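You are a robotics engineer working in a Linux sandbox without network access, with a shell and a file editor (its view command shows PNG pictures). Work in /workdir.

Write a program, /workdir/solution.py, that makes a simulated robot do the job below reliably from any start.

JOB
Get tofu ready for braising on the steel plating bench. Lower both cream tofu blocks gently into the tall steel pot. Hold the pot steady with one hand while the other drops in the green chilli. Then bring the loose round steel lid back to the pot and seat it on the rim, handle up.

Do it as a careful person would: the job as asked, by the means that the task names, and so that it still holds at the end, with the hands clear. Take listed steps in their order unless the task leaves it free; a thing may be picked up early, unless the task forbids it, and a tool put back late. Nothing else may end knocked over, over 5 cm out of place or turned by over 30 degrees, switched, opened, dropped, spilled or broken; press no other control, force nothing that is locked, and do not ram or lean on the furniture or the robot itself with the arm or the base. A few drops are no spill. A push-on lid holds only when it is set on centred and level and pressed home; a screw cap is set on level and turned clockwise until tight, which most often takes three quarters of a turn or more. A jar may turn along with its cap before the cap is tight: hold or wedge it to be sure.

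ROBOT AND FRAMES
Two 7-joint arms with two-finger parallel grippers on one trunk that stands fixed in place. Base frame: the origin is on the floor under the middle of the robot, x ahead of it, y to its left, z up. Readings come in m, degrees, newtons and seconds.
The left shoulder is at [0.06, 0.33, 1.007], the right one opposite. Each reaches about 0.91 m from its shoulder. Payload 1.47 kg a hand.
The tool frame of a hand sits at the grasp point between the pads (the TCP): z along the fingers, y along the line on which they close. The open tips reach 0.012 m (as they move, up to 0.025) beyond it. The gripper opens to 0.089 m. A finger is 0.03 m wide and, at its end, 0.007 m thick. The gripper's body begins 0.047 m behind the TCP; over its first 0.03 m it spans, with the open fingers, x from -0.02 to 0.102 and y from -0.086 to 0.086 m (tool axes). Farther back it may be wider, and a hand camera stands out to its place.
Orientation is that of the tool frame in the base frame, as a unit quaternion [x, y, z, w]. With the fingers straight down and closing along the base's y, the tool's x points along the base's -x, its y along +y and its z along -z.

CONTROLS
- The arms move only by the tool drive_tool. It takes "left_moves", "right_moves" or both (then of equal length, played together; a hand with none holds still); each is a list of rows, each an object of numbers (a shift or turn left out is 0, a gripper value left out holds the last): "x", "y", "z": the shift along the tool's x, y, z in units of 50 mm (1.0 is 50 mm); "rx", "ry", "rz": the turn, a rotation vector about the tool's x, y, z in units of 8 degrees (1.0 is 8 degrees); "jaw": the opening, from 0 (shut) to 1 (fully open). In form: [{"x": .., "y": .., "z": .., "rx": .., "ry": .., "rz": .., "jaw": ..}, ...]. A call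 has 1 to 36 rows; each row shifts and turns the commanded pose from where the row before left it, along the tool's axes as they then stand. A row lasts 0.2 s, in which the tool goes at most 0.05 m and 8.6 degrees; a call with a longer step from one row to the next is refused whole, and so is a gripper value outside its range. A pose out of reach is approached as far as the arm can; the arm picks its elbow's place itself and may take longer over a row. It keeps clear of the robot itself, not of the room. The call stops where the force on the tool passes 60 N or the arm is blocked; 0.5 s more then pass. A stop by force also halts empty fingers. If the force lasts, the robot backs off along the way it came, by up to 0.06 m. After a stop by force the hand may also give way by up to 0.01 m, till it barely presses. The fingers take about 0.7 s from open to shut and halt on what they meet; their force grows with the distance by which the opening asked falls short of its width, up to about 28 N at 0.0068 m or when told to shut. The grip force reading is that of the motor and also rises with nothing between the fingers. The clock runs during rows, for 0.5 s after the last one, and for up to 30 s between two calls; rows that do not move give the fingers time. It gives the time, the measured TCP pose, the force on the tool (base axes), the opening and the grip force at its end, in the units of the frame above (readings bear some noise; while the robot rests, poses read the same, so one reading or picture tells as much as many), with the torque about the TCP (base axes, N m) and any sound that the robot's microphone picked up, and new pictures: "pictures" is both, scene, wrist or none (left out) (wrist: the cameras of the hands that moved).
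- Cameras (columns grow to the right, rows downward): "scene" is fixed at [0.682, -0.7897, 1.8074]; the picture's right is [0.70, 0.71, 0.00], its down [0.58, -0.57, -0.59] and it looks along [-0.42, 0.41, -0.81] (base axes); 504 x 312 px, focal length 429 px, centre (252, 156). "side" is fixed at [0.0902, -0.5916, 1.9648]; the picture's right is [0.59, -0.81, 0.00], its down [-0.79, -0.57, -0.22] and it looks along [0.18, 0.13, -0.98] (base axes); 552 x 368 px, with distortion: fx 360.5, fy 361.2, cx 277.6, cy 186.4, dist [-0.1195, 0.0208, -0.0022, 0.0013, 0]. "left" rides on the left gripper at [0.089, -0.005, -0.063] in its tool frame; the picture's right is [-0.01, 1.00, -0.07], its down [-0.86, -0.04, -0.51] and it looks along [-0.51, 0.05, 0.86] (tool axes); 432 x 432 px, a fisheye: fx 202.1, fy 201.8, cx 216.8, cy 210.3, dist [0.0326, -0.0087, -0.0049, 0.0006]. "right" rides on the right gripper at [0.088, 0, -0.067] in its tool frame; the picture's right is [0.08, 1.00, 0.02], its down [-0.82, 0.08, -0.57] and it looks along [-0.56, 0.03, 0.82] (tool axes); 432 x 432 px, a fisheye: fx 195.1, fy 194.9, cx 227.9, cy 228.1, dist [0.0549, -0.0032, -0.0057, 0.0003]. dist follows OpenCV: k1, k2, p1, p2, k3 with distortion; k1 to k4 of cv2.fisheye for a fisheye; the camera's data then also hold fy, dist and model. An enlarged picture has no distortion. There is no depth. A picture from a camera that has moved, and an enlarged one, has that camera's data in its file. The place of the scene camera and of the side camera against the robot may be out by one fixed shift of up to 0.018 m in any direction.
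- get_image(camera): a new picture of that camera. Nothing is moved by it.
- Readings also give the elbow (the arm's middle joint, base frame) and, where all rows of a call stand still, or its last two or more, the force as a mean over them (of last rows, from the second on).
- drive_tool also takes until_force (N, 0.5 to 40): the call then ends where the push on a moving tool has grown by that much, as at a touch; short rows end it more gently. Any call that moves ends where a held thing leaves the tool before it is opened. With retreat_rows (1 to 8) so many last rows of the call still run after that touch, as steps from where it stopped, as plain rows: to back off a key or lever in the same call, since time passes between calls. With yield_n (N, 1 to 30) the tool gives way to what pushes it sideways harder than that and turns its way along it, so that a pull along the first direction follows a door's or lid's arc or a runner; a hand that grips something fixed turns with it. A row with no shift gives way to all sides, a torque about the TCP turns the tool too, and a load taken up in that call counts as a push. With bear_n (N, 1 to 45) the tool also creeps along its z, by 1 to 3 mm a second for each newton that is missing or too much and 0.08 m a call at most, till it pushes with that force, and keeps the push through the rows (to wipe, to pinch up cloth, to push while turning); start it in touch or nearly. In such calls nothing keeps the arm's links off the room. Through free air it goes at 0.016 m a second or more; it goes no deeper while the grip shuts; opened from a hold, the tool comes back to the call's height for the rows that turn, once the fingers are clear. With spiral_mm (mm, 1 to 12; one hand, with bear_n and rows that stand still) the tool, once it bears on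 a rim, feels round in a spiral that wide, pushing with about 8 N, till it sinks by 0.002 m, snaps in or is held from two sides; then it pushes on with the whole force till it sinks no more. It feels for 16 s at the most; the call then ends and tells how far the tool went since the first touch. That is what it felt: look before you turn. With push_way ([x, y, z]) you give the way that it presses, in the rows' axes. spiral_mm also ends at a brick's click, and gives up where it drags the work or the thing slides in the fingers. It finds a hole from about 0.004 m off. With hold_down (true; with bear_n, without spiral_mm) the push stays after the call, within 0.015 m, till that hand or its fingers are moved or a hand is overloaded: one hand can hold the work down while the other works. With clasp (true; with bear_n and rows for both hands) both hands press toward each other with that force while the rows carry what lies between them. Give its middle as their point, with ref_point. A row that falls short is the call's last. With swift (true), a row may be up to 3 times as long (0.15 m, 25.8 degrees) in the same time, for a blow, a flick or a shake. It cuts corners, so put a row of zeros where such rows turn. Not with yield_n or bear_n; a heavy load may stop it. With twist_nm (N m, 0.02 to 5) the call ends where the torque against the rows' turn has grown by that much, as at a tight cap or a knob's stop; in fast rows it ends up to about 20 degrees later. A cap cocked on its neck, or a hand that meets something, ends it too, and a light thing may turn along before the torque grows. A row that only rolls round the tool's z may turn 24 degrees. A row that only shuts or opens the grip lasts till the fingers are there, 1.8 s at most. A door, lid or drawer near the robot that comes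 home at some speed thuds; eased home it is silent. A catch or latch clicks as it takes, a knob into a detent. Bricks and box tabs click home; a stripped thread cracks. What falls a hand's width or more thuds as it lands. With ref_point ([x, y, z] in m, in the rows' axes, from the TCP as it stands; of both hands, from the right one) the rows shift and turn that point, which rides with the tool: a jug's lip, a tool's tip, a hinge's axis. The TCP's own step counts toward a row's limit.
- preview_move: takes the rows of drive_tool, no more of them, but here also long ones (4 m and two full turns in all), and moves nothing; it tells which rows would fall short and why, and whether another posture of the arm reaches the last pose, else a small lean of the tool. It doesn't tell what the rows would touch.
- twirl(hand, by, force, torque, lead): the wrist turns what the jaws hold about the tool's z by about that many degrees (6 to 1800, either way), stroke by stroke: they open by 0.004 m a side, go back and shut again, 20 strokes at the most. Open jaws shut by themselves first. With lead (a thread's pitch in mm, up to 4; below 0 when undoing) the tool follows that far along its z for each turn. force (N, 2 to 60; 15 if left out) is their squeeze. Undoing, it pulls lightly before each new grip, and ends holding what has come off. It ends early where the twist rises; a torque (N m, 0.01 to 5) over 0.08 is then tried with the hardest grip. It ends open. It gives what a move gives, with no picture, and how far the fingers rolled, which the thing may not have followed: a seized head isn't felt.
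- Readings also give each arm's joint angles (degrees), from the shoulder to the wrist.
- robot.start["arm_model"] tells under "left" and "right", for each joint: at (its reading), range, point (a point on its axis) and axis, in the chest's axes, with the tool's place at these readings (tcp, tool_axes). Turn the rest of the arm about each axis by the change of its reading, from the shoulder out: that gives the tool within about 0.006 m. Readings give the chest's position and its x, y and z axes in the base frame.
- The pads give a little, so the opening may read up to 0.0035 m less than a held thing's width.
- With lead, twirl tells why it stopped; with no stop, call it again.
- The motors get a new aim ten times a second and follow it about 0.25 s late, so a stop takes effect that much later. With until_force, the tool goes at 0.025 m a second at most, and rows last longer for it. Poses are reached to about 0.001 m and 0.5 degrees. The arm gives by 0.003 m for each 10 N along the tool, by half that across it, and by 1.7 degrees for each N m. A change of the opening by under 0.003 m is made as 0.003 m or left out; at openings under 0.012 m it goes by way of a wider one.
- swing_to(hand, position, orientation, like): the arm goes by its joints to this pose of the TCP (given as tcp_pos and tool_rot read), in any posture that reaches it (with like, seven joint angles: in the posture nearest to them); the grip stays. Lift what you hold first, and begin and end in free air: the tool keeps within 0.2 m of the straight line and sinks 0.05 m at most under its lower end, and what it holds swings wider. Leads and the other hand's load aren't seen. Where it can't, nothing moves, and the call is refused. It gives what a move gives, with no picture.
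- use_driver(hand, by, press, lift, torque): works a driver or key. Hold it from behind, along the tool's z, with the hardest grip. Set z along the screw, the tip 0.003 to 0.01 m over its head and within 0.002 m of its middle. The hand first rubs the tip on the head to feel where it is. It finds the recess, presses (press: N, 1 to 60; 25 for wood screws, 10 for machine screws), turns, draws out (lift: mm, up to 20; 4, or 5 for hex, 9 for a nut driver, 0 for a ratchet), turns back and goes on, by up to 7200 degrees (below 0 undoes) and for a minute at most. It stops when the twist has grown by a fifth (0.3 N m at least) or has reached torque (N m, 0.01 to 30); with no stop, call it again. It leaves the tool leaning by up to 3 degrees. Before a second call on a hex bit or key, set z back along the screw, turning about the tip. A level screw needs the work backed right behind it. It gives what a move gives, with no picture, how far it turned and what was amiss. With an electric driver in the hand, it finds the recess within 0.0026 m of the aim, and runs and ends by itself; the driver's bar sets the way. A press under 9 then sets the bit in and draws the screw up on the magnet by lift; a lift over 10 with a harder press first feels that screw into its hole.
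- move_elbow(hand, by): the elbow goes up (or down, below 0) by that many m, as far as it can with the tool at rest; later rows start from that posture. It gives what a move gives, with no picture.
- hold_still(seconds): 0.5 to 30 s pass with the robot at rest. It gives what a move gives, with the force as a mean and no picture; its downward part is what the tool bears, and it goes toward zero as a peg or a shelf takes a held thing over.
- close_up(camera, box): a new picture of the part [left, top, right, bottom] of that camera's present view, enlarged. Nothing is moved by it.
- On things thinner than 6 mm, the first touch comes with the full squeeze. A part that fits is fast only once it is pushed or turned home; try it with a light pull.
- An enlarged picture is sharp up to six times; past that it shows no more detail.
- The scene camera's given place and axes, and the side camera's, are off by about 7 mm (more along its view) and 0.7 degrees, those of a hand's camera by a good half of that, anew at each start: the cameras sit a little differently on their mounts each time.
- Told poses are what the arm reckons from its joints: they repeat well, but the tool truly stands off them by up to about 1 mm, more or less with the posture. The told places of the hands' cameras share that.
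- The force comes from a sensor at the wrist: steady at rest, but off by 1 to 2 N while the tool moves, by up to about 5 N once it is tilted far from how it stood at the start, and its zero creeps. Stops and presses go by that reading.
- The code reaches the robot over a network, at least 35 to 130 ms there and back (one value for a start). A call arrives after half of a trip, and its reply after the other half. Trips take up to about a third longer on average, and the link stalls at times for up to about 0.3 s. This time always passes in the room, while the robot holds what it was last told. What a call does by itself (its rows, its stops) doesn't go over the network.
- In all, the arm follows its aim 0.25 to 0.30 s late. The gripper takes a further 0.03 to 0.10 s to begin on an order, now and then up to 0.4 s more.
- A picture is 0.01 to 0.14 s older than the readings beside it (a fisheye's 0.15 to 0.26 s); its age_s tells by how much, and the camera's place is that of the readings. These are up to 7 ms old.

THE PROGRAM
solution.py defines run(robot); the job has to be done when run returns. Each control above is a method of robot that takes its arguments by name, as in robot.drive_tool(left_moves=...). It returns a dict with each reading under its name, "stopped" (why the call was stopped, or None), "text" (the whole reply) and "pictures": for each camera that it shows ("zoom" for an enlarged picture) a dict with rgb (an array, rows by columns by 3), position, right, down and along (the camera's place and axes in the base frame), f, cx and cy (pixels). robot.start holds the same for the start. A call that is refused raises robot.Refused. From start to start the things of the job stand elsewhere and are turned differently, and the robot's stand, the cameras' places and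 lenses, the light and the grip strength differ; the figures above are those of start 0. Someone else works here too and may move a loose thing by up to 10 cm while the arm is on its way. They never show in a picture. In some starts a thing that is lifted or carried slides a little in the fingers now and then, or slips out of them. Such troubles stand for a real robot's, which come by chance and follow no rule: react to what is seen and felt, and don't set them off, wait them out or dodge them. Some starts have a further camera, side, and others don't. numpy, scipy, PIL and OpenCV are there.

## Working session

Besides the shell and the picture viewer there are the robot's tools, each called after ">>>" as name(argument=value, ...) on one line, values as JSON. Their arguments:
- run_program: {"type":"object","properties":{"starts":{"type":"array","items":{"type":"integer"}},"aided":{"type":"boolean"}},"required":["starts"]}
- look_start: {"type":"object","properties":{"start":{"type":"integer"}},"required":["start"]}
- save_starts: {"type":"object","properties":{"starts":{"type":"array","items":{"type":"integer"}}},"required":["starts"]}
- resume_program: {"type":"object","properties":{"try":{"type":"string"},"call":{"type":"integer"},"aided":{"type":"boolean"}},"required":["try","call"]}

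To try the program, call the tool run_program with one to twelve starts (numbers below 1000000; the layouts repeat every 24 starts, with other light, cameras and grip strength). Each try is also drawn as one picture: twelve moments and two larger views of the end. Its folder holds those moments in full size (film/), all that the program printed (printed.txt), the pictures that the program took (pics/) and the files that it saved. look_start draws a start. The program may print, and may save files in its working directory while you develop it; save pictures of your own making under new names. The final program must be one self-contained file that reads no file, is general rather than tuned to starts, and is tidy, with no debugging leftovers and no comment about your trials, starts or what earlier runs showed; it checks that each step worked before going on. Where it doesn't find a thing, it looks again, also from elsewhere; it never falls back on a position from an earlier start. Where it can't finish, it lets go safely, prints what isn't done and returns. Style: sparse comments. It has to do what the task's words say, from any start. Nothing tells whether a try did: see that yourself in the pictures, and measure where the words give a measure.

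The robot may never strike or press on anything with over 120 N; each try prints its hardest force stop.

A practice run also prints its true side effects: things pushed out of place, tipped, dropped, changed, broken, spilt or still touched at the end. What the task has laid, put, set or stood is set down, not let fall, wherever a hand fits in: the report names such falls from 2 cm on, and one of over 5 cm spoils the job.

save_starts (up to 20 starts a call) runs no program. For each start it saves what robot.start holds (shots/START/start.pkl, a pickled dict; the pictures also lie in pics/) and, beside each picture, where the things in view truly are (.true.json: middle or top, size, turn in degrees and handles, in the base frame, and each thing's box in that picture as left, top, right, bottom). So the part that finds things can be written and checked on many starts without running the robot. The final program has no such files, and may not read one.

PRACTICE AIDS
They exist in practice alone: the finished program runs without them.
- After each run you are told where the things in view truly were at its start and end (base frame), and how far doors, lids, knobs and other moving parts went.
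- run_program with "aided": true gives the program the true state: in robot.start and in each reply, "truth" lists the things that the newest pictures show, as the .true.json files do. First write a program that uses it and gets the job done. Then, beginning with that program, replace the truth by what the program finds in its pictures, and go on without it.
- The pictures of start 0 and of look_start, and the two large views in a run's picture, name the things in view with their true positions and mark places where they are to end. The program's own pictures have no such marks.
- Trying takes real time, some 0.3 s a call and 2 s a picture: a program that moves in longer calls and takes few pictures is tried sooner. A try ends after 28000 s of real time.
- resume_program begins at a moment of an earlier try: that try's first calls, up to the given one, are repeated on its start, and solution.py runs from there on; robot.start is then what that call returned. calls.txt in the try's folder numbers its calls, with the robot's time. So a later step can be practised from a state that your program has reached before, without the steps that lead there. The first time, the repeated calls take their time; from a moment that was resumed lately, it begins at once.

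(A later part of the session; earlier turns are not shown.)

```bash
cd /workdir; cat src/40_find.py src/50_arm.py
```

```text
# ---------------------------------------------------------------- finding things

def level_grid(centre, half, step):
    g = np.arange(-round(half / step), round(half / step) + 1) * step
    return centre + np.stack(np.meshgrid(g, g, [0.0], indexing="ij"), -1)[:, :, 0]


def seen_from_above(views, grid, pot):
    layers, seen = 0, 0
    for view in views:
        more, weight = view.from_above(grid, pot)
        layers, seen = layers + more * weight[..., None], seen + weight
    return (layers / (seen[..., None] + 0.1)).astype(np.float32), seen


def search(kind, views, centre, half, pot=None, count=4, step=0.003):
    """The likeliest places of a thing that stands at centre's height, within half of it."""
    parts, patches = kind.parts(), kind.patches()
    marks = np.vstack(parts + [points for _, _, points in patches])
    reach = int(norm(marks[:, :2]).max() / step) + 2
    grid = level_grid(centre, half + reach * step, step)
    fields = {z: cv2.GaussianBlur(seen_from_above(views, grid + z * UP, pot)[0], (0, 0), 0.6)
              for z in np.unique(marks[:, 2].round(3))}

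    def response(points, weights, yaw):
        cells = np.round(points[:, :3] @ turn(np.radians(yaw) * UP).T / step).astype(int) + reach
        total = 0
        for z, field in fields.items():
            level = points[:, 2].round(3) == z
            kernel = np.zeros((2 * reach + 1, 2 * reach + 1, weights.shape[1]), np.float32)
            np.add.at(kernel, (cells[level, 0], cells[level, 1]), weights[level])
            total += sum(cv2.filter2D(field[..., k], -1, kernel[..., k]) for k in np.flatnonzero(kernel.any((0, 1))))
        return total

    tints = [np.tile(np.eye(6)[layer] * w / len(points), (len(points), 1)) for layer, w, points in patches]
    best, best_yaw = np.full(grid.shape[:2], -9.0), np.zeros(grid.shape[:2])
    for yaw in np.arange(0, kind.PERIOD, kind.TURN_STEP):
        edges = [response(part, heading(2 * (azimuth(part[:, 3:]) + yaw)) / len(part), yaw) for part in parts]
        score = (np.mean(edges, axis=0) + np.min(edges, axis=0)) / 2
        if patches:
            score += response(marks[sum(map(len, parts)):], np.vstack(tints), yaw)
        best_yaw[score > best] = yaw
        best = np.maximum(best, score)
    peak = best == ndimage.maximum_filter(best, round(0.05 / step))
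    i, j = np.nonzero(peak & (np.abs(grid - centre).max(-1) <= half))
    order = np.argsort(-best[i, j])[:count]
    return [replace(kind, foot=grid[i[k], j[k]], yaw=best_yaw[i[k], j[k]]) for k in order]


def likeness(kind, poses, views, pot=None, power=1.0):
    """How well the pictures bear out each pose (x, y, z, yaw, scale) of a thing."""
    R = turn(np.radians(poses[:, 3:4]) * UP).transpose(0, 2, 1)

    def placed(marks):
        return poses[:, None, :3] + poses[:, 4, None, None] * (marks[:, :3] @ R)

    def mean(results):
        return (sum(w * value.mean(1) for w, (value, _) in zip(trust, results))
                / (sum(w * (0.8 * seen.mean(1) + 0.2 * seen.any()) for w, (_, seen) in zip(trust, results)) + 0.05))

    def patch(view, layer, points):
        pixels = view.project(points)
        seen = view.sees(points, pot, pixels)
        if layer == BUSY:
            total = view.sample(view.tensor, pixels)[..., ::2].sum(-1) / view.grain
            return seen * total / (total + 8), seen
        return seen * view.sample(view.tints, pixels)[..., layer - CREAM], seen

    trust = [min(view.f[0] / norm(view.position - poses[0, :3]) / 400, 2)**2 for view in views]
    parts = []
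    for part in kind.parts():
        points, tangents = placed(part), part[:, 3:] @ R
        parts.append(mean([view.edges(points, tangents, power, pot) for view in views]))
    score = (np.mean(parts, axis=0) + np.min(parts, axis=0)) / 2
    for layer, weight, marks in kind.patches():
        points = placed(marks)
        score = score + weight * mean([patch(view, layer, points) for view in views])
    return score


def fit(thing, views, pot=None, shift=0.003, rise=0.0, grow=0.0):
    """The thing moved to where it suits the pictures best, and how well it does."""
    rng = np.random.default_rng(0)
    pose, spread = np.r_[thing.foot, thing.yaw, thing.scale], np.array([shift, shift, rise, thing.TURN_STEP / 2, grow])
    for power in np.linspace(1.0, 0.7, 8):
        poses = pose + spread * rng.standard_normal((60, 5))
        poses[0] = pose
        best = poses[np.argsort(-likeness(thing, poses, views, pot, power))[:10]]
        spread = 0.3 * spread + 0.7 * np.sqrt(((best - pose)**2).mean(0))
        pose = best.mean(0)
    return replace(thing, foot=pose[:3], yaw=pose[3], scale=pose[4]), likeness(thing, pose[None], views, pot)[0]


def find(thing, views, centre, half, pot=None, count=3, rise=0.0):
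    """Fitted candidates with their scores, the best first, one for each place."""
    step = 0.002 if half < 0.2 else 0.004 if isinstance(thing, Tongs) else 0.003
    found = [fit(guess, views, pot, rise=rise) for kind in thing.kinds()
             for guess in search(kind, views, centre, half, pot, count, step)]
    kept = []
    for candidate, score in sorted(found, key=lambda pair: -pair[1]):
        if all(norm(candidate.foot - other.foot) > 0.028 for other, _ in kept):
            kept.append((candidate, score))
    return kept


def pot_guesses(views):
    """Where the pot may stand, from pictures whose cameras are only roughly known."""
    guesses = []
    for view in views:
        for z in np.arange(0.74, 0.91, 0.04):
            for thing in search(Pot(), [view], np.array([0.35, 0, z]), 0.8, count=1, step=0.005):
                guesses.append(fit(thing, [view], rise=0.015, shift=0.005))
    feet = np.array([pot.foot for pot, _ in guesses])
    scores = np.array([score for _, score in guesses])
    support = np.exp(-(norm(feet[:, None] - feet) / 0.08)**2) @ scores**4
    chosen = []
    for k in np.argsort(-support * scores):
        if all(norm(feet[k, :2] - pot.foot[:2]) > 0.15 for pot in chosen):
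            chosen.append(guesses[k][0])
    return chosen


class Bench:
    """The top's height, its front edge, and where other things stand on it."""
    HALF, STEP, CLUTTER_HEIGHT = 0.72, 0.004, 0.13

    def __init__(self, views, pot, lid, things):
        self.height = pot.foot[2]
        self.grid = level_grid(pot.foot, self.HALF, self.STEP)
        layers, seen = seen_from_above(views, self.grid, pot)
        self.inward, self.edge = self._front_edge(layers, pot)
        behind = self.grid @ self.inward > self.edge
        busy = layers[..., BUSY]
        mirrors_pot = norm(self.grid - pot.foot) < 0.17
        plain = busy < np.percentile(busy[behind & (seen > 0.3)], 15) + np.where(mirrors_pot, 0.34, 0.19)
        plain &= layers[..., LIGHT] * (seen + 0.1) > 0.55 * seen
        known = np.min([thing.distance(self.grid) for thing in things + [pot]], axis=0) < 0.025
        known |= ndimage.binary_dilation(seen < 0.5, iterations=2) & (norm(self.grid - pot.foot) < 0.2)
        labels, _ = ndimage.label(ndimage.binary_opening(behind & (plain | known), iterations=3))
        middle = len(labels) // 2
        free = (labels == labels[middle, middle]) | (behind & (lid.distance(self.grid) < 0.02))
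        holes, n = ndimage.label(~free)
        free |= (np.bincount(holes.ravel(), minlength=n + 1) * self.STEP**2 < 0.0012)[holes]
        clutter = ndimage.binary_opening(~free & behind, iterations=4)
        self._room = self.STEP * ndimage.distance_transform_edt(free)
        self._clutter = self.STEP * (ndimage.distance_transform_edt(~clutter) - ndimage.distance_transform_edt(clutter))

    def _front_edge(self, layers, pot):
        best = (-np.inf,)
        facing = azimuth(pot.foot)
        for yaw in np.arange(facing - 80, facing + 80, 0.5):
            way = np.radians(2 * (yaw + 90))
            agree = layers[..., 0] * np.cos(way) + layers[..., 1] * np.sin(way)
            votes, bins = np.histogram((pot.foot - self.grid) @ heading(yaw), 60, (0.03, 0.39), weights=agree)
            best = max(best, (votes.max(), yaw, bins[votes.argmax()] + 0.003))
        return heading(best[1]), pot.foot @ heading(best[1]) - best[2]

    def _read(self, table, points):
        cells = np.clip(np.round((points - self.grid[0, 0]) / self.STEP).astype(int), 0, len(table) - 1)
        return table[cells[..., 0], cells[..., 1]]

    def room(self, points):
        """How far the free top reaches around each point."""
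        return self._read(self._room, points)

    def distance(self, points):
        aside, above = self._read(self._clutter, points), points[..., 2] - self.height - self.CLUTTER_HEIGHT
        return np.hypot(np.maximum(aside, 0), np.maximum(above, 0)) + np.minimum(np.maximum(aside, above), 0)


# ---------------------------------------------------------------- moving an arm

class Arm:
    """One arm: where it may go among the things of the room, and going there."""

    def __init__(self, room, name):
        self.room, self.name = room, name
        self.chain = Chain(room.robot.start, name)
        self.held, self.load, self.origin, self.other = {}, None, None, None
        self.failed = []

    def read(self, key):
        return np.array(self.room.latest[f"{self.name}_{key}"], float)

    @property
    def pose(self):
        return frame(self.read("tcp_pos"), Rotation.from_quat(self.read("tool_rot")).as_matrix())

    @property
    def joints(self):
        return np.radians(self.read("joint angles"))

    @property
    def gap(self):
        return float(np.clip(self.read("finger_gap"), 0, 0.089))

    def take(self, *things):
        self.held = {thing: inv(self.pose) @ thing.pose for thing in things}
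        self.load = carried(inv(self.pose), np.vstack([thing.body() for thing in things]))

    def leave(self):
        """Notes that what the hand held now lies below it."""
        for thing, relative in self.held.items():
            now = self.pose @ relative
            thing.foot, thing.yaw = at_height(now[:3, 3], self.room.height), azimuth(now[:3, 0])
        self.held, self.load = {}, None

    def grips_something(self):
        return self.gap > 0.002 and self.read("finger_force") > 0.7

    def check_grip(self):
        if not self.grips_something():
            self.leave()
            raise Dropped(f"the {self.name} hand is empty")

    def shape(self, pose=None, gap=None):
        if pose is None:
            return ArmShape(self.pose, self.gap, self.chain.balls(self.joints[None])[0])
        return ArmShape(pose, gap, self.chain.balls(self.chain.solve(pose[None])[0])[0])

    def obstacles(self, *skip):
        return [thing for thing in self.room.things() if thing not in skip] + [self.other.shape()]

    def hand_room(self, poses, gap, obstacles, load=None):
        """The least distance of the hand and its load from the obstacles and the bench, at each pose."""
        local = hand_points(round(gap, 3))
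        points = carried(poses, local if load is None else np.vstack([local, load]))
        room = np.min([norm(points[..., :2] - self.chain.shoulder[:2]) - 0.09, norm(points[..., :2]) - 0.06], axis=0)
        for thing in obstacles:
            near = thing.distance(carried(poses, -0.08 * UP[None]))[:, 0] < (0.2 if load is None else 0.35)
            room[near] = np.minimum(room[near], thing.distance(points[near]))
        slim = np.r_[local[:, 2] > -0.02, np.ones(points.shape[1] - len(local), bool)]
        return (np.minimum(room, points[..., 2] - self.room.height + 0.02 * slim) - 0.002 * ~slim).min(1)

    def arm_room(self, q, obstacles):
        centres = self.chain.balls(q)[:, :-4]
        room = [thing.distance(centres) for thing in obstacles] + [centres[..., 2] - self.room.height]
        return (np.min(room, axis=0) - Chain.BALLS[:-4]).min(1)

    def penalty(self, poses, gap, obstacles, lift=0.05, load=None):
        """How awkward each pose is, together with the pose that much above it."""
        def posture(some, by):
            q, miss = self.chain.solve(raised(poses[some], by))
            return (self.chain.strain(q, miss) + tight(self.arm_room(q, obstacles), 0.008, 0.04)) / 2

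        again = sum((norm((poses - pose)[:, :3, 3]) < 0.07) & (np.abs(poses - pose).max((1, 2)) < 0.15) for pose in self.failed)
        return again + in_turn(lambda some: tight(self.hand_room(poses[some], gap, obstacles, load), 0.002, 0.02),
                               lambda some: posture(some, 0), lambda some: posture(some, lift))(np.arange(len(poses)))

    def route(self, start, joints, goal, gap, step=0.045):
        """Poses, one for each row, that lead up, across and down to goal."""
        centre, obstacles = at_height(self.chain.shoulder, 0), self.obstacles()
        a, b = start[:3, 3] - centre, goal[:3, 3] - centre
        change = Rotation.from_matrix(goal[:3, :3] @ start[:3, :3].T).as_quat()
        short = wrap(2 * np.arctan2(change[2], change[3]), 2 * np.pi)
        ends = self.hand_room(np.stack([start, goal]), gap, obstacles, self.load) - 0.003
        tops = np.r_[max(a[2], b[2]) + np.arange(0, 0.33, 0.04), (a[2] + b[2]) / 2, min(a[2], b[2])]
        shapes = [(0, 1, 0.02), (0.2, 1, 0.02), (0, 0.8, 0.02), (0.3, 0.7, 0.015), (0, 1, 0.008), (0.4, 0.6, 0.008)]
        for (first, last, margin), top, spin in itertools.product(shapes, tops, [short, short - np.copysign(2 * np.pi, short)]):
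            lean = rotvec(start[:3, :3].T @ turn(-spin * UP) @ goal[:3, :3])
            share, z, need = [], [], []
            for s0, s1, z0, z1, room in [(0, first, a[2], top, ends[0]), (first, last, top, top, margin),
                                         (last, 1, top, b[2], ends[1])]:
                n = int(np.ceil(max(np.hypot((s1 - s0) * 1.1 * norm((b - a)[:2]), z1 - z0) / step,
                                    (s1 - s0) * np.degrees(np.hypot(spin, norm(lean))) / 7.5)))
                share, z = np.r_[share, np.linspace(s0, s1, n + 1)[1:]], np.r_[z, np.linspace(z0, z1, n + 1)[1:]]
                need += [min(room, margin)] * n
            radius = norm(a[:2]) + share * (norm(b[:2]) - norm(a[:2]))
            way = heading(azimuth(a) + share * wrap(azimuth(b) - azimuth(a)))
            path = frame(centre + radius[:, None] * way + np.outer(z, UP),
                         turn(np.outer(share * spin, UP)) @ start[:3, :3] @ turn(np.outer(share, lean)))
            if (self.hand_room(path, gap, obstacles, self.load) < need).any():
                continue
            q = self.chain.track(joints, path)
            if q is not None and self.arm_room(q, obstacles).min() > 0:
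                return path
        return None

    def follow(self, path, gap=None, **options):
        """Drives through the poses; True if a touch ended it."""
        rows, last = [], self.pose
        for pose in path:
            step = inv(last) @ pose
            twist = rotvec(step[:3, :3])
            n = int(max(norm(step[:3, 3]) / 0.049, np.degrees(norm(twist)) / 8.4)) + 1
            for i in range(n):
                values = np.r_[step[:3, 3] @ turn(twist * i / n) / 0.05, np.degrees(twist) / 8] / n
                rows.append(dict(zip(("x", "y", "z", "rx", "ry", "rz"), values.tolist())))
            last = pose
        if gap is not None:
            rows[0]["jaw"] = min(gap / 0.089, 1)
        for first in range(0, len(rows), 36):
            stopped = self.room.call("drive_tool", **{f"{self.name}_moves": rows[first:first + 36]}, **options)["stopped"]
            if stopped and "left the tool" in stopped:
                self.leave()
                raise Dropped(f"the {self.name} hand lost what it held")
            if stopped and "as was asked" not in stopped:
                raise Trouble(stopped)
            if stopped:
                return True
        return False

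    def miss(self, goal):
        step = inv(self.pose) @ goal
        return norm(step[:3, 3]) + 0.1 * norm(rotvec(step[:3, :3]))

    def move(self, goal, step=0.03, **options):
        """Goes straight to goal; True if a touch ended it."""
        touched = self.follow(straight(self.pose, goal, step), **options)
        if not touched and self.miss(goal) > 0.015:
            raise Trouble(f"the {self.name} arm fell short")
        return touched

    def feel(self, goal, force):
        """Creeps toward goal; True if something pushes back before it gets there."""
        rest = self.read("ft_force")
        for _ in range(5):
            if not self.move(goal, 0.004, until_force=force):
                return False
            if norm(self.read("ft_force") - rest) > 0.6 * force:
                break
        return True

    def jaw(self, *gaps):
        self.room.call("drive_tool", **{f"{self.name}_moves": [{"jaw": min(gap / 0.089, 1)} for gap in gaps]})

    def squeeze(self, gaps, firm):
        """Tries each gap until the fingers press that firmly. They make no small steps, so they open before each."""
        for gap in gaps:
            self.jaw(min(self.gap, gap + 0.002) + 0.0045, gap)
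            if self.read("finger_force") > firm:
                return

    def swing(self, goal, joints=None):
        """Goes by the joints, as a rule into the posture with the elbow up; only for free air."""
        like = np.degrees(self.chain.solve(goal[None])[0][0] if joints is None else joints)
        try:
            self.room.call("swing_to", hand=self.name, position=goal[:3, 3].tolist(), like=like.tolist(),
                           orientation=Rotation.from_matrix(goal[:3, :3]).as_quat().tolist())
        except self.room.robot.Refused:
            return False
        return self.miss(goal) < 0.01

    def travel(self, *goals, gap=None, step=None):
        """Goes to the first of the goals to which there is a way, and gives its number."""
        step = step or (0.025 if self.held else 0.045)
        if self.miss(goals[0]) < 0.002:
            self.follow(goals[:1], gap)
            return 0
        for attempt in range(2):
            for k, goal in enumerate(goals):
                path = self.route(self.pose, self.joints, goal, max(self.gap, gap or 0), step)
                if path is not None:
                    self.follow(path, gap)
                    if self.miss(goal) < 0.008:
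                        return k
            if self.held or attempt:
                break
            self.unwind(goals[0])
        self.failed += goals
        raise Blocked(f"the {self.name} arm found no way")

    def high_poses(self, near):
        """Poses in free air above near, the most alike first."""
        inward, upright = choices(np.arange(0, 0.3, 0.04), [0, 0.5, 1])
        way = unit(at_height(near[:3, 3] - self.chain.shoulder, 0))
        poses = frame(at_height(near[:3, 3], self.room.height + 0.36) - np.outer(inward, way),
                      turn(np.outer(upright, np.cross(near[:3, 2], -UP))) @ near[:3, :3])
        found = ranked(5 * inward + upright / 2, lambda some: self.penalty(poses[some], self.gap, self.obstacles(), 0))
        return [poses[k] for _, k in found]

    def unwind(self, goal):
        """Rises into free air and there takes a posture from which goal is easy to reach."""
        here = self.pose
        top = self.room.height + 0.36
        if here[2, 3] < top - 0.03:
            lifts = raised(here, np.arange(0.02, top - here[2, 3], 0.02)[:, None])
            self.follow([*lifts[self.chain.solve(lifts)[1] < 0.001], *self.high_poses(here)[:1]] or lifts)
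        if self.pose[2, 3] < top - 0.08:
            return
        for pose in self.high_poses(goal)[:10]:
            back = self.chain.track(self.chain.solve(goal[None])[0][0], straight(goal, pose, 0.02))
            if back is not None and self.route(pose, back[-1], goal, self.gap) is not None and self.swing(pose, back[-1]):
                return

    @property
    def rest(self):
        return frame(self.chain.shoulder + [0.27, 0, 0.24], pointing_down(10 * self.chain.outward))

    def park(self):
        if self.miss(self.rest) > 0.01 and not (self.pose[2, 3] > self.room.height + 0.33 and self.swing(self.rest)):
            self.travel(self.rest)

    def withdraw(self, opening):
        self.jaw(opening)
        self.move(self.pose @ frame(-0.06 * UP), 0.015)
        self.park()
```

```bash
cd /workdir; cat src/60_room.py src/70_grips.py
```

```text
# ---------------------------------------------------------------- keeping track of the room

class Room:
    """What the robot knows of the bench and the things on it. The near hand's camera does the looking."""

    def __init__(self, robot):
        self.robot, self.latest = robot, robot.start
        self.near, self.far = Arm(self, "right"), Arm(self, "left")
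        self.near.other, self.far.other = self.far, self.near
        self.mount = np.zeros(6)
        self.height = self.bench = self.pot = self.lid = self.chilli = self.tongs = None
        self.blocks = []
        self.sides = itertools.cycle((50, -50))

    def call(self, control, **arguments):
        self.latest = {**self.latest, **getattr(self.robot, control)(**arguments)}
        return self.latest

    def things(self):
        return [thing for thing in (self.bench, self.pot, self.lid, self.chilli, self.tongs, *self.blocks)
                if thing and thing not in self.near.held]

    def cover(self, thing):
        """What may hide a thing from the camera."""
        return None if thing is self.pot or thing.foot[2] > self.height + 0.1 else self.pot

    def snap(self, target, half):
        """The whole picture, and an enlarged one of what lies within half of target."""
        arm = self.near
        self.call("hold_still", seconds=0.5)
        wide = View(self.call("get_image", camera=arm.name)["pictures"][arm.name], arm.pose, arm.gap, arm.load)
        size = len(wide.rgb)
        reach = int(min(wide.f[0] * np.arctan2(half, norm(target - wide.position)), 0.34 * size))
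        u, v = np.clip(wide.project(target), reach, size - reach).astype(int).tolist()
        zoom = self.call("close_up", camera=arm.name, box=[u - reach, v - reach, u + reach, v + reach])["pictures"]["zoom"]
        return [wide.correct(self.mount), View(zoom, arm.pose, arm.gap, arm.load).correct(self.mount)]

    def lookouts(self, target, above, yaw, tilt):
        """Poses from which the camera looks down on target, the best first. A load stays over the bare bench."""
        arm = self.near
        outward = azimuth(target - arm.chain.shoulder)
        yaws, tilts, back, aside = choices(outward + np.arange(-150, 151, 15), [0, 15, 30, 45], np.arange(0, 0.33, 0.03),
                                           [0.03, 0.06, 0.09] if arm.held else [0])
        R = pointing_down(yaws, tilts)
        eyes = at_height(target, self.height + above) - np.outer(back, heading(outward)) - aside[:, None] * heading(yaws)
        poses = frame(eyes - R @ [0.088, 0, -0.065], R)
        sight = np.einsum("ni,nij->nj", unit(target - eyes), R)
        cost = 12 * back + np.abs(wrap(yaws - yaw)) / 120 + np.abs(tilts - tilt) / 40
        cost[(sight[:, 0] < -0.55) | (sight[:, 0] > 0.15) | (np.abs(sight[:, 1]) > 0.5)] = np.inf
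        if arm.held:
            cost += tight(norm((poses[:, :3, 3] - target)[:, :2]), 0.11, 0.15) + tight(self.bench.room(poses[:, :3, 3]), 0, 0.08)
        obstacles = arm.obstacles()
        found = ranked(cost, in_turn(
            lambda some: tight(arm.hand_room(poses[some], arm.gap, obstacles, arm.load), 0.025, 0.04),
            lambda some: arm.penalty(poses[some], arm.gap, obstacles, 0, arm.load)))
        return (poses[k] for _, k in found)

    def look(self, target, above, half, yaw=None):
        arm = self.near
        yaw = azimuth(arm.pose[:3, 1]) + 90 if yaw is None else yaw
        poses = few(self.lookouts(target, above, yaw, 15), 16, "look from")[::3]
        if not arm.held and abs(arm.joints[2]) > 0.9:
            arm.unwind(poses[0])
        arm.travel(*poses)
        return self.snap(target, half)

    def survey(self):
        """Finds the pot in the first pictures, then looks along the bench on both sides of it."""
        hands = {arm.name: arm.pose for arm in (self.near, self.far)}
        guesses = pot_guesses([View(picture, hands.get(name)) for name, picture in self.robot.start["pictures"].items()])
        safe = min(pose[2, 3] for pose in hands.values()) - 0.42
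        for attempt in range(5):
            guess = guesses[0]
            self.near, self.far = sorted((self.near, self.far), key=lambda arm: norm(arm.chain.shoulder - guess.foot))
            self.height = max(guess.foot[2], min(safe, guess.foot[2] + 0.04))
            self.far.park()
            views = self.sweep(guess.foot)
            found = [pair for z in np.arange(-0.075, 0.08, 0.015)
                     for pair in find(Pot(), views[::2], guess.foot + z * UP, 0.2, count=1, rise=0.006)]
            pot, score = max(found, key=lambda pair: pair[1])
            if score < 0.25:
                guesses.append(guesses.pop(0))
                continue
            self.pot, self.height, guesses[0] = pot, pot.foot[2], pot
            close = self.take_stock(views)
            unmoved = all(self.agrees(thing, views, 0.4, 0.02) for thing in close)
            if attempt > 1 or (unmoved and not any(self.lacks(view, pot) for view in views[::2])):
                return self.measure(views, close)
        raise Lost("the pot is nowhere to be seen")

    def sweep(self, centre):
        views = []
        for along, yaw, tilt in [(-0.3, 20, 30), (-0.15, 100, 0), (0, -110, 30), (0.15, -30, 0), (0.3, 70, 15)]:
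            target = at_height(centre - self.near.chain.outward * along * heading(azimuth(centre) + 90), self.height)
            poses = self.lookouts(target, 0.46, azimuth(target - self.near.chain.shoulder) + yaw, tilt)
            if any(self.near.swing(pose) for pose in itertools.islice(poses, 4)):
                views += self.snap(target, 0.36)
        self.mount = calibrate(views)
        return [view.correct(self.mount) for view in views]

    def take_stock(self, views):
        """Finds every thing. Gives, for each, the pictures that showed it from close by."""
        foot = self.pot.foot
        tongs, score = find(Tongs(), views, foot, 0.62, self.pot, 2)[0]
        self.tongs = tongs if score > Tongs.SURE else None
        self.blocks, self.chilli, self.lid = [Block(foot), Block(foot)], Chilli(foot), Lid(foot)
        close = {thing: self.seek(thing, views) for thing in (*self.blocks, self.chilli, self.lid)}
        return {**close, self.pot: self.locate(self.pot)}

    def measure(self, views, close):
        """Maps the bench, feels its height, and fits the things' places and sizes to that."""
        views = views + [view for pair in close.values() for view in pair]
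        self.mount = calibrate(views)
        views = [view.correct(self.mount) for view in views]
        small = [thing for thing in (self.chilli, self.tongs, *self.blocks) if thing]
        self.bench = Bench(views, self.pot, self.lid, small)
        self.touch_bench()
        for thing in (self.pot, self.lid, *small):
            thing.foot = at_height(thing.foot, self.height)
            its_views, cover = close.get(thing, views)[1:], self.cover(thing)
            sized = fit(thing, its_views, cover, grow=0.02)[0]
            thing.become(sized if abs(sized.scale - 1) > 0.025 else fit(thing, its_views, cover)[0])

    def spots(self, centre, half, room, skip=()):
        """Places on the bench with that much free room around them."""
        spots = level_grid(at_height(centre, self.height), half, 0.025).reshape(-1, 3)
        spots = spots[self.free(spots, skip) >= room]
        return spots[np.argsort(norm(spots - centre))]

    def free(self, points, skip=()):
        loose = [thing.distance(points) for thing in self.things() if thing is not self.bench and thing not in skip]
        return np.min([self.bench.room(points), *loose], axis=0)

    def touch_bench(self):
        arm = self.near
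        centre = (self.pot.foot + self.blocks[0].foot + self.blocks[1].foot) / 3
        spots = self.spots(centre, 0.35, 0.04)
        k, yaw = choices(np.arange(len(spots)), np.arange(0, 360, 30))
        poses = frame(spots[k] + tip_reach(0.02) * UP, pointing_down(yaw))
        cost = 4 * norm(spots[k] - centre) + tight(self.free(spots[k]), 0.04, 0.07)
        for _, best in ranked(cost, lambda some: arm.penalty(poses[some], 0.02, arm.obstacles())):
            arm.travel(raised(poses[best], 0.05), gap=0.02)
            arm.move(raised(poses[best], 0.015))
            touched = arm.feel(raised(poses[best], -0.015), 4)
            height = arm.pose[2, 3] - tip_reach(0.02)
            arm.move(raised(poses[best], 0.05))
            if touched and abs(height - self.height) < 0.01:
                self.height = height
            return

    def inspect(self, thing, yaw):
        return self.look(thing.middle, 0.39 if self.near.held else 0.32 if self.cover(thing) else 0.44, 0.17, yaw)

    def locate(self, thing, yaw=None):
        """Looks at a thing afresh and notes where it is now. Gives the pictures that showed it."""
        outward = azimuth(thing.foot - self.near.chain.shoulder)
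        ways, wides = [yaw, outward + 60, outward - 60], []
        for _ in range(4):
            before = thing.foot
            views = self.inspect(thing, ways[len(wides) % 3])
            if not self.spot(thing, views[1:], 0.13):
                wides.append(views[0])
            elif norm(thing.foot - before) < 0.04:
                self.glance(views[0], thing)
                return views
        return self.seek(thing, wides or views)

    def leads(self, thing, views):
        """Where a thing may be: by these pictures first, then by new ones from all along the bench."""
        yield from self.sightings(thing, views, thing.foot, 0.6, 6)[:3]
        shoulder = self.near.chain.shoulder
        for aside in (20, -20, 0, 45, -45, 70, -70):
            with contextlib.suppress(Blocked):
                place = at_height(shoulder + 0.48 * heading(azimuth(thing.foot - shoulder) + aside), self.height)
                yield from self.sightings(thing, self.look(place, 0.42, 0.31)[1:], place, 0.28, 4)[:2]

    def seek(self, thing, views):
        """Checks the leads from close by until one is sure, or else takes the best. Gives its pictures."""
        checked, best = [], (0.7, None, None)
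        for _, guess in self.leads(thing, views):
            if any(norm(guess.foot - place) < 0.03 for place in checked):
                continue
            checked.append(guess.foot)
            with contextlib.suppress(Blocked):
                pair = self.inspect(guess, azimuth(guess.foot - self.near.chain.shoulder) + next(self.sides))
                for sureness, seen in self.sightings(thing, pair[1:], guess.foot, 0.04, 1):
                    if sureness > best[0]:
                        best = sureness, seen, pair
            if best[0] > 1:
                break
        if best[1] is None:
            raise Lost(f"the {thing.NAME} is nowhere to be seen")
        thing.become(best[1])
        return best[2]

    def sightings(self, thing, views, centre, half, count):
        """(sureness, look-alike), the surest first. 1 is sure, and being at the thing's last place adds to it."""
        twins = [block for block in self.blocks if block is not thing] if isinstance(thing, Block) else []
        found = []
        for seen, score in find(thing, views, centre, half, self.cover(thing), count):
            moved = norm(seen.foot - thing.foot)
            on_bench = self.bench is None or self.bench.room(seen.foot) > 0 or moved < 0.13
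            if on_bench and all(norm(seen.foot - twin.foot) > 0.038 for twin in twins):
                found.append((score / thing.SURE + 0.3 * (moved < 0.02), seen))
        return sorted(found, key=lambda pair: -pair[0])

    def spot(self, thing, views, half):
        """Moves a thing to where the pictures show it; False if they don't."""
        found = self.sightings(thing, views, thing.foot, half, 2)
        sure = bool(found) and found[0][0] > 1
        if sure:
            thing.become(found[0][1])
        return sure

    def agrees(self, thing, views, share, within=0.008):
        """Whether the pictures show a thing where it is believed to be."""
        seen, score = fit(thing, views, self.cover(thing), shift=0.002)
        return score > share * thing.SURE and norm(seen.foot - thing.foot) < within

    def lacks(self, view, thing):
        """Whether a picture shows the thing's place without the thing."""
        shown = view.sees(thing.place(thing.outline()[:, :3]), self.cover(thing))
        return shown.mean() > 0.7 and not self.agrees(thing, [view], 0.7, 0.025)

    def glance(self, view, *known):
        """Notices other things that are plainly no longer where they were; True if there are any."""
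        moved = False
        for thing in self.things():
            if thing not in (self.bench, *known) and norm((thing.middle - view.position)[:2]) < 0.33:
                before = thing.foot
                if self.lacks(view, thing) and self.spot(thing, [view], 0.13):
                    moved |= norm(thing.foot - before) > 0.02
        return moved

# ---------------------------------------------------------------- picking and placing

@dataclass
class Grip:
    cost: float
    pose: np.ndarray
    width: float
    opening: float


def fingertips(tips, R, width):
    return frame(tips - tip_reach(width) * R[..., 2], R)


def low_tips(tilt, roll=0.0, opening=0.0):
    """The height of the fingertips' middle at which their lowest corner just clears the bench."""
    return 0.003 + 0.016 * np.abs(np.sin(np.radians(tilt))) + (opening / 2 + 0.007) * np.abs(np.sin(np.radians(roll)))


def grips(arm, thing, poses, cost, width, slacks=(0.014, 0.007)):
    """The grips that fit, the best first. The poses are in the thing's frame."""
    poses, obstacles = thing.pose @ poses, arm.obstacles(thing)

    def with_slack(slack):
        found = ranked(cost + 80 * (slacks[0] - slack), lambda some: arm.penalty(poses[some], width + slack, obstacles))
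        return (Grip(total, poses[k], width, width + slack) for total, k in found)

    return heapq.merge(*map(with_slack, slacks), key=lambda grip: grip.cost)


def pick(room, thing, grip, gaps=None, firm=3.3):
    """Takes hold of a thing after a last look; softly, if there are gaps to try."""
    arm = room.near
    arm.origin = grip
    arm.travel(raised(grip.pose, 0.06), gap=grip.opening)
    wide, zoom = room.snap(grip.pose[:3, 3], 0.09)
    if not room.agrees(thing, [zoom], 0.6) or room.glance(wide, thing):
        raise Trouble(f"the {thing.NAME} or something near it has moved")
    arm.move(raised(grip.pose, 0.035))
    if arm.feel(grip.pose, 4) and arm.miss(grip.pose) > 0.005:
        raise Trouble(f"the fingers met something above the {thing.NAME}")
    if gaps is None:
        arm.jaw(0.0)
    else:
        arm.squeeze(gaps, firm)
    if not arm.grips_something():
        arm.jaw(grip.opening)
        raise Trouble(f"the fingers missed the {thing.NAME}")
    arm.take(thing)


def lift(arm):
    arm.move(raised(arm.pose, 0.045), 0.012)
    arm.check_grip()


def let_go(arm, opening, rise=0.06):
    arm.leave()
    arm.jaw(opening)
    arm.move(raised(arm.pose, rise), 0.02)


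def set_down(arm, poses, opening, force=1.5):
    """Puts the load down at the first of the poses that the arm gets to, and gives its number."""
    k = arm.travel(*[raised(pose, 0.04) for pose in poses])
    arm.check_grip()
    arm.feel(raised(poses[k], -0.008), force)
    let_go(arm, opening)
    return k


def clear_hands(room):
    """Takes the far hand away, and puts back what the near one holds."""
    near, far = room.near, room.far
    with contextlib.suppress(Trouble):
        if far.miss(far.rest) > 0.01:
            far.withdraw(0.045)
    with contextlib.suppress(Trouble):
        if near.held:
            set_down(near, [near.origin.pose], near.origin.opening)
    with contextlib.suppress(Trouble):
        if not near.held and near.pose[2, 3] < room.height + 0.22:
            let_go(near, near.gap + 0.004, room.height + 0.23 - near.pose[2, 3])


@contextlib.contextmanager
def recovering(room):
    try:
        yield
    except Lost:
        raise
    except Trouble as trouble:
        print(f"Trying again, since {trouble}.")
        clear_hands(room)
        if room.near.origin:
            room.near.failed.append(room.near.origin.pose)


def over_rim(room, pose):
    return raised(pose, room.pot.rim[2] + 0.025 - carried(pose, room.near.load)[:, 2].min())


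def hover_over_pot(room, plan):
    """Brings the load over the rim above one of the planned poses, looking until the pot is surely below."""
    arm, pot = room.near, room.pot
    for _ in range(4):
        poses, before = plan(), pot.foot
        hovers = [over_rim(room, pose) for pose in poses]
        k = arm.travel(*hovers)
        arm.check_grip()
        if not room.spot(pot, room.snap(pot.rim, 0.2), 0.13):
            room.locate(pot)
        elif norm(pot.foot - before) < 0.012:
            arm.move(frame(pot.foot - before) @ hovers[k])
            return frame(pot.foot - before) @ poses[k]
    raise Trouble("the pot keeps moving")


def landed_in_pot(room, thing, shown):
    """Whether a thing that left the hand over the pot is in it: shown by a picture, or else nowhere around it."""
    pot = room.pot
    if norm(thing.foot - pot.foot) > Pot.RADIUS + 0.02:
        return False
    room.locate(pot)
    if shown(room.snap(pot.foot, 0.1)[1]):
        return True
    try:
        room.locate(thing)
    except Lost:
        return True
    return False
```

```bash
cd /workdir; cat src/72_tongs.py src/74_tofu.py
```

```text
# ---------------------------------------------------------------- a block that is caught on the tongs

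def skewer(tongs, block):
    """Of the arm that lies deepest in the block: how deep, its side, and where along it the block begins."""
    x = np.arange(0.05, Tongs.LENGTH - 0.018, 0.002)
    depths = {side: -block.distance(tongs.place(Tongs.arm(x, side))) for side in (1, -1)}
    side = max(depths, key=lambda s: depths[s].max())
    deepest = depths[side].max()
    return deepest, side, x[np.argmax(depths[side] > min(deepest, 0) - 0.002)]


def tongs_grips(room, side, entry):
    x, tilt = choices(np.arange(0.095, min(entry - 0.02, 0.2), 0.006), [0, 10, 20, 30, 40])
    R = pointing_down(azimuth(Tongs.arm(0, side) - Tongs.arm(1, side)), tilt)
    poses = fingertips(Tongs.arm(x, side) * [1, 1, 0] + np.outer(low_tips(tilt), UP), R, 0.004)
    return grips(room.near, room.tongs, poses, 10 * np.abs(x - 0.155) + np.abs(tilt - 10) / 40, 0.004, (0.018, 0.010))


def nudge_tongs(room, block):
    """Swings the tongs' tips a little away from a block that only touches them."""
    tongs, arm = room.tongs, room.near
    _, side, entry = skewer(tongs, block)
    away = np.sign(Tongs.arm(entry, side)[1] - tongs.local(block.foot)[1])
    grip, = few(tongs_grips(room, side, entry), 1, "take the tongs")
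    swung = tongs.pose @ frame(R=turn(away * 0.12 * UP)) @ inv(tongs.pose) @ grip.pose
    pick(room, tongs, grip)
    arm.move(raised(swung, 0.002), 0.004)
    let_go(arm, grip.opening)


def hinge_grips():
    """Poses in the tongs' frame that clamp both arms from the side, just ahead of the hinge."""
    way, up = choices([-90, -75, -60, -45, 45, 60, 75, 90], [1, -1])
    z, y = heading(way), np.outer(up, UP)
    return fingertips([0.05, 0, Tongs.MIDDLE] + 0.02 * z, np.stack([np.cross(y, z), y, z], -1), 0.018)


def plan_strip(room, block, grip, side):
    """Where to hold the tongs, tips down over a free place, so that both hands can work on them.

    Gives the cost, the near hand's pose there and past the tip, and the far hand's pose.
    """
    near, far, tongs = room.near, room.far, room.tongs
    hold = inv(tongs.pose) @ grip.pose
    tip, along = Tongs.arm(Tongs.LENGTH, side), unit(Tongs.arm(1, side) - Tongs.arm(0, side))
    past = frame(along * (Tongs.LENGTH + 0.02 - hold[0, 3])) @ hold
    load = tongs.local(np.vstack([tongs.body(), block.body()]))
    clamps = hinge_grips()
    apart = ArmShape(hold, 0.02, []).distance(carried(clamps, hand_points(0.04))).min(1)
    clamps, crowding = clamps[apart > 0.002], tight(apart[apart > 0.002], 0.002, 0.02)

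    pitched = frame(R=turn(np.outer(np.radians([16, 22]), [0, 1, 0]))) @ frame(-tip)
    pitched[:, 2, 3] += np.maximum(0.024, 0.003 - carried(pitched, load)[..., 2].min(1))
    spots = room.spots(block.foot, 0.35, 0.04, [block, tongs])
    k, yaw, pitch = choices(np.arange(len(spots)), tongs.yaw + np.arange(-120, 121, 15), [0, 1])
    poses = frame(spots[k], turn(np.outer(np.radians(yaw), UP))) @ pitched[pitch]
    ends = poses @ past
    ends[:, 2, 3] += np.maximum(room.height + 0.004 - carried(ends, hand_points(0.01)[:60])[..., 2].min(1), 0)
    landing = room.free(spots[k] + 0.065 * heading(yaw), [block])
    stretch = norm(poses[:, :3, 3] - far.chain.shoulder)
    cost = (tight(landing, 0.05, 0.08) + tight(0.9 - stretch, 0, 0.25) + norm(spots[k] - block.foot)
            + np.abs(yaw - tongs.yaw) / 300 + 0.1 * pitch + 0.7 * (room.bench.room(spots[k] - 0.17 * heading(yaw)) == 0))
    fixed = [thing for thing in room.things() if thing not in (block, tongs)]

    def clamp_costs(some, obstacles):
        options = (poses[some, None] @ clamps).reshape(-1, 4, 4)
        reach = norm(options[:, :3, 3] - 0.247 * options[:, :3, 2] - far.chain.shoulder)
        costs = in_turn(lambda i: np.where(reach[i] < 0.7, 0, np.inf),
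                        lambda i: far.penalty(options[i], 0.04, obstacles, 0.02))(np.arange(len(options)))
        return costs.reshape(len(some), -1) + crowding

    found = ranked(cost, in_turn(lambda some: near.penalty(ends[some], 0.03, fixed),
                                 lambda some: near.penalty(poses[some] @ hold, 0.03, fixed, load=carried(inv(hold), load)),
                                 lambda some: clamp_costs(some, fixed).min(1, initial=np.inf)), 60)
    plans = []
    for total, best in itertools.islice(found, 12):
        shapes = [near.shape(poses[best] @ hold, 0.02), near.shape(ends[best], 0.02)]
        costs = clamp_costs([best], fixed + shapes)[0]
        if np.isfinite(costs.min()):
            plans.append((total + costs.min(), poses[best] @ hold, ends[best], poses[best] @ clamps[costs.argmin()]))
        if len(plans) == 3:
            break
    return min(plans, key=lambda plan: plan[0], default=None)


def push_off(arm, hold, end):
    """Runs the fingers along the tongs' arm and over its tip, then takes the arm again where they were."""
    arm.jaw(0.010)
    for _ in range(4):
        with contextlib.suppress(Trouble):
            if arm.miss(end) > 0.004:
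                arm.move(end, 0.006)
    arm.jaw(0.036)
    for way_back in ([hold], [raised(end, 0.04), raised(hold, 0.04), raised(hold, -0.008)], [raised(hold, -0.02)]):
        with contextlib.suppress(Trouble):
            if not any(arm.feel(pose, 4) for pose in way_back):
                arm.jaw(0.0)
                if arm.grips_something():
                    return True
                arm.jaw(0.036)
    return False


def strip(room, block, home):
    """Slides a block off the tongs' arm while the other hand holds the hinge, and puts the tongs back."""
    near, far, tongs = room.near, room.far, room.tongs
    _, side, entry = skewer(tongs, block)
    plans = ((grip, plan_strip(room, block, grip, side)) for grip in itertools.islice(tongs_grips(room, side, entry), 3))
    grip, (_, hold, end, clamp) = few(((grip, plan) for grip, plan in plans if plan), 1, "free the block from the tongs")[0]
    back = replace(grip, pose=home @ inv(tongs.pose) @ grip.pose)

    pick(room, tongs, grip)
    alone = near.held, near.load, back
    near.take(tongs, block)
    lift(near)
    near.travel(raised(hold, 0.035), step=0.015)
    near.move(hold, 0.006)
    near.check_grip()
    far.travel(clamp @ frame(-0.06 * UP), gap=0.055)
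    far.feel(clamp, 5)
    far.jaw(0.0)
    if not far.grips_something():
        raise Trouble("the fingers missed the tongs' hinge")
    near.leave()
    block.foot = at_height(end[:3, 3] - 0.05 * end[:3, 0], room.height)
    if not push_off(near, hold, end):
        far.feel(raised(clamp, -0.05), 6)
        raise Trouble("the fingers missed the tongs")
    near.held, near.load, near.origin = alone
    far.withdraw(0.055)
    lift(near)
    set_down(near, [back.pose], back.opening, 3)


def restore_tongs(room, home):
    tongs = room.tongs
    for _ in range(4):
        with recovering(room):
            room.locate(tongs)
            if norm(tongs.body() - carried(home, tongs.local(tongs.body()))).mean() < 0.03:
                return
            options = heapq.merge(*[tongs_grips(room, side, Tongs.LENGTH) for side in (1, -1)], key=lambda grip: grip.cost)
            grip, = few(options, 1, "take the tongs")
            back = home @ inv(tongs.pose) @ grip.pose
            pick(room, tongs, grip)
            lift(room.near)
            set_down(room.near, [back], grip.opening, 3)
    print("The tongs aren't back in their place.")


# ---------------------------------------------------------------- the tofu

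SQUEEZES = np.arange(0.0035, 0.013, 0.001)
POT_TILT, POT_OFFSET = 10, 0.022


def tipping_grips(block):
    """Slanted grips on a flat block's width, from which it can be turned onto its end."""
    yaw, tilt, ahead = choices([0, 180], [50, 45, 55, 40, -30, -22], [0.002, -0.007, 0.011])
    tips = (np.sign(tilt) * ahead)[:, None] * heading(yaw) + np.outer(low_tips(tilt), UP)
    width = block.size[1] * block.scale
    return fingertips(tips, pointing_down(yaw, tilt), width), 30 * np.abs(ahead - 0.002) + 0.4 * (tilt < 0), width


def plain_grips(block, lengthwise):
    yaw, tilt, roll, ahead = choices([90 * lengthwise, 180 + 90 * lengthwise], [0, 15, 30, -15], [0, 10, -10],
                                     [0, 0.01, -0.01, 0.02, -0.02])
    width = block.size[0 if lengthwise else 1] * block.scale
    tips = ahead[:, None] * heading(yaw) + np.outer(low_tips(tilt, roll, width + 0.014), UP)
    cost = 40 * np.abs(ahead) + np.abs(tilt) / 100 + np.abs(roll) / 15 + 0.2 * lengthwise
    return fingertips(tips, pointing_down(yaw, tilt, roll), width), cost, width


def top_grips(block):
    """Grips on the top of an upright block's thin sides."""
    yaw = np.array([0, 180])
    width = block.size[1] * block.scale
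    tips = -0.006 * (block.size == Block.ON_END) * heading(yaw) + (block.size[2] * block.scale - 0.019) * UP
    return fingertips(tips, pointing_down(yaw, POT_TILT), width), np.zeros(2), width


def plan_place(room, block, grip, size):
    """The best places to put the block down in that attitude, such that its next grip fits there."""
    arm, obstacles = room.near, room.near.obstacles(block)
    hold = inv(block.pose) @ grip.pose
    if size != block.size:
        upright = turn(np.pi / 2 * UP) @ turn([0, np.copysign(np.pi / 2, hold[0, 2]), 0])
        hold = frame(size[2] * block.scale / 2 * UP, upright) @ frame(-block.size[2] * block.scale / 2 * UP) @ hold
    after = replace(block, size=size)
    nexts, next_costs, width = tipping_grips(after) if size == Block.FLAT else top_grips(after)
    nexts = nexts[next_costs == 0][::2] if size == Block.FLAT else nexts
    spots = room.spots(block.foot, 0.35, 0.05, [block])
    k, yaw = choices(np.arange(len(spots)), np.arange(0, 360, 15))
    stands = frame(spots[k], turn(np.outer(np.radians(yaw), UP)))
    poses = stands @ hold
    cost = (2 * norm(spots[k] - block.foot) + tight(room.free(spots[k], [block]), 0.05, 0.08)
            + np.abs(wrap(azimuth(poses[:, :3, 1]) - azimuth(grip.pose[:3, 1]))) / 300)
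    found = ranked(cost, in_turn(
        lambda some: arm.penalty(poses[some], grip.opening, obstacles),
        lambda some: np.min([arm.penalty(stands[some] @ pose, width + 0.014, obstacles) for pose in nexts], axis=0)))
    found = list(itertools.islice(found, 30))[::5]
    afters = [replace(after, foot=spots[k[best]], yaw=yaw[best]) for _, best in found]
    return found and (grip.cost + found[0][0], grip, [after.pose @ hold for after in afters], afters)


def rearrange(room, block, reluctance):
    """Stands a flat block on its end or, where the hand has no room for that, moves it to a better place."""
    arm, plans = room.near, []
    flat = block.size == Block.FLAT
    if flat:
        for grip in itertools.islice(grips(arm, block, *tipping_grips(block)), 4):
            plans += filter(None, [plan_place(room, block, grip, Block.ON_END)])
            if plans and plans[-1][0] < grip.cost + 1:
                break
    if not plans or min(plan[0] for plan in plans) > reluctance:
        families = [plain_grips(block, False), plain_grips(block, True)]
        options = heapq.merge(*[grips(arm, block, *family) for family in families], key=lambda grip: grip.cost)
        moves = filter(None, (plan_place(room, block, grip, block.size) for grip in itertools.islice(options, 3)))
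        plans += [(cost + reluctance - 1, *rest) for cost, *rest in itertools.islice(moves, 1)]
    _, grip, poses, afters = few(sorted(plans, key=lambda plan: plan[0]), 1, "take the tofu")[0]
    pick(room, block, grip, grip.width - SQUEEZES)
    lift(arm)
    block.become(afters[set_down(arm, poses, grip.opening)])


def lower(room, block, taken):
    """Lowers an upright block onto the pot's floor, away from the places already taken."""
    arm, pot = room.near, room.pot
    grip, = few(grips(arm, block, *top_grips(block)), 1, "take the tofu")
    pick(room, block, grip, grip.width - SQUEEZES)
    lift(arm)
    blocked = []

    def plan():
        yaw = np.arange(0, 360, 10)
        poses = frame(pot.rim + POT_OFFSET * heading(yaw), pointing_down(yaw, POT_TILT))
        poses[:, 2, 3] += pot.foot[2] + Pot.FLOOR - carried(poses[0], arm.load)[:, 2].min()
        cost = arm.penalty(poses, arm.gap, arm.obstacles(pot), 0.2)
        for place in taken:
            cost = cost + tight(np.abs(wrap(yaw - azimuth(place) - pot.yaw)), 110, 200)
        for way in blocked:
            cost = cost + (np.abs(wrap(yaw - way)) < 15)
        order = np.argsort(cost if taken else cost + np.minimum(np.roll(cost, 18), 2))
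        return few(poses[order[np.isfinite(cost[order])]], 6, "reach into the pot")

    for attempt in range(3):
        pose = hover_over_pot(room, plan)
        hover = arm.pose
        arm.feel(raised(pose, -0.008), 1.5)
        arm.check_grip()
        if arm.pose[2, 3] < pose[2, 3] + 0.018 or attempt == 2:
            break
        blocked.append(azimuth(pose[:3, 0]))
        arm.move(hover, 0.02)
    if arm.pose[2, 3] > pot.rim[2] - 0.02:
        raise Trouble("the tofu doesn't go into the pot")
    let_go(arm, grip.width + 0.004, pot.rim[2] + 0.06 - arm.pose[2, 3])


def tofu_into_pot(room):
    pot, tongs, home = room.pot, room.tongs, None
    taken, nudges, moves = [], collections.Counter(), collections.Counter()

    def one_more(view):
        inside = [block for block, score in find(Block(), [view], pot.place(Pot.FLOOR * UP), 0.06) if score > 0.55]
        taken[:] = [pot.local(block.foot) for block in inside] or [pot.local(room.blocks[0].foot)]
        return len(inside) + len(room.blocks) > 2

    room.blocks.sort(key=lambda block: -tongs.distance(block.middle) if tongs else 0)
    for _ in range(24):
        block = room.blocks[0]
        with recovering(room):
            if landed_in_pot(room, block, one_more):
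                room.blocks.remove(block)
                if room.blocks:
                    continue
                return home is None or restore_tongs(room, home)
            views = room.locate(block)
            if tongs and tongs.distance(block.middle) < 0.1 and not room.spot(tongs, views, 0.06):
                room.locate(tongs)
            depth = skewer(tongs, block)[0] if tongs else -1
            if depth > -0.005:
                home = tongs.pose if home is None else home
                if depth < 0.006 and nudges[block] < 2:
                    nudge_tongs(room, block)
                    nudges[block] += 1
                else:
                    strip(room, block, home)
            elif block.size == Block.FLAT:
                moves[block] += 1
                rearrange(room, block, 1.0 + moves[block])
            else:
                lower(room, block, taken)
    raise Trouble("every try went wrong")
```

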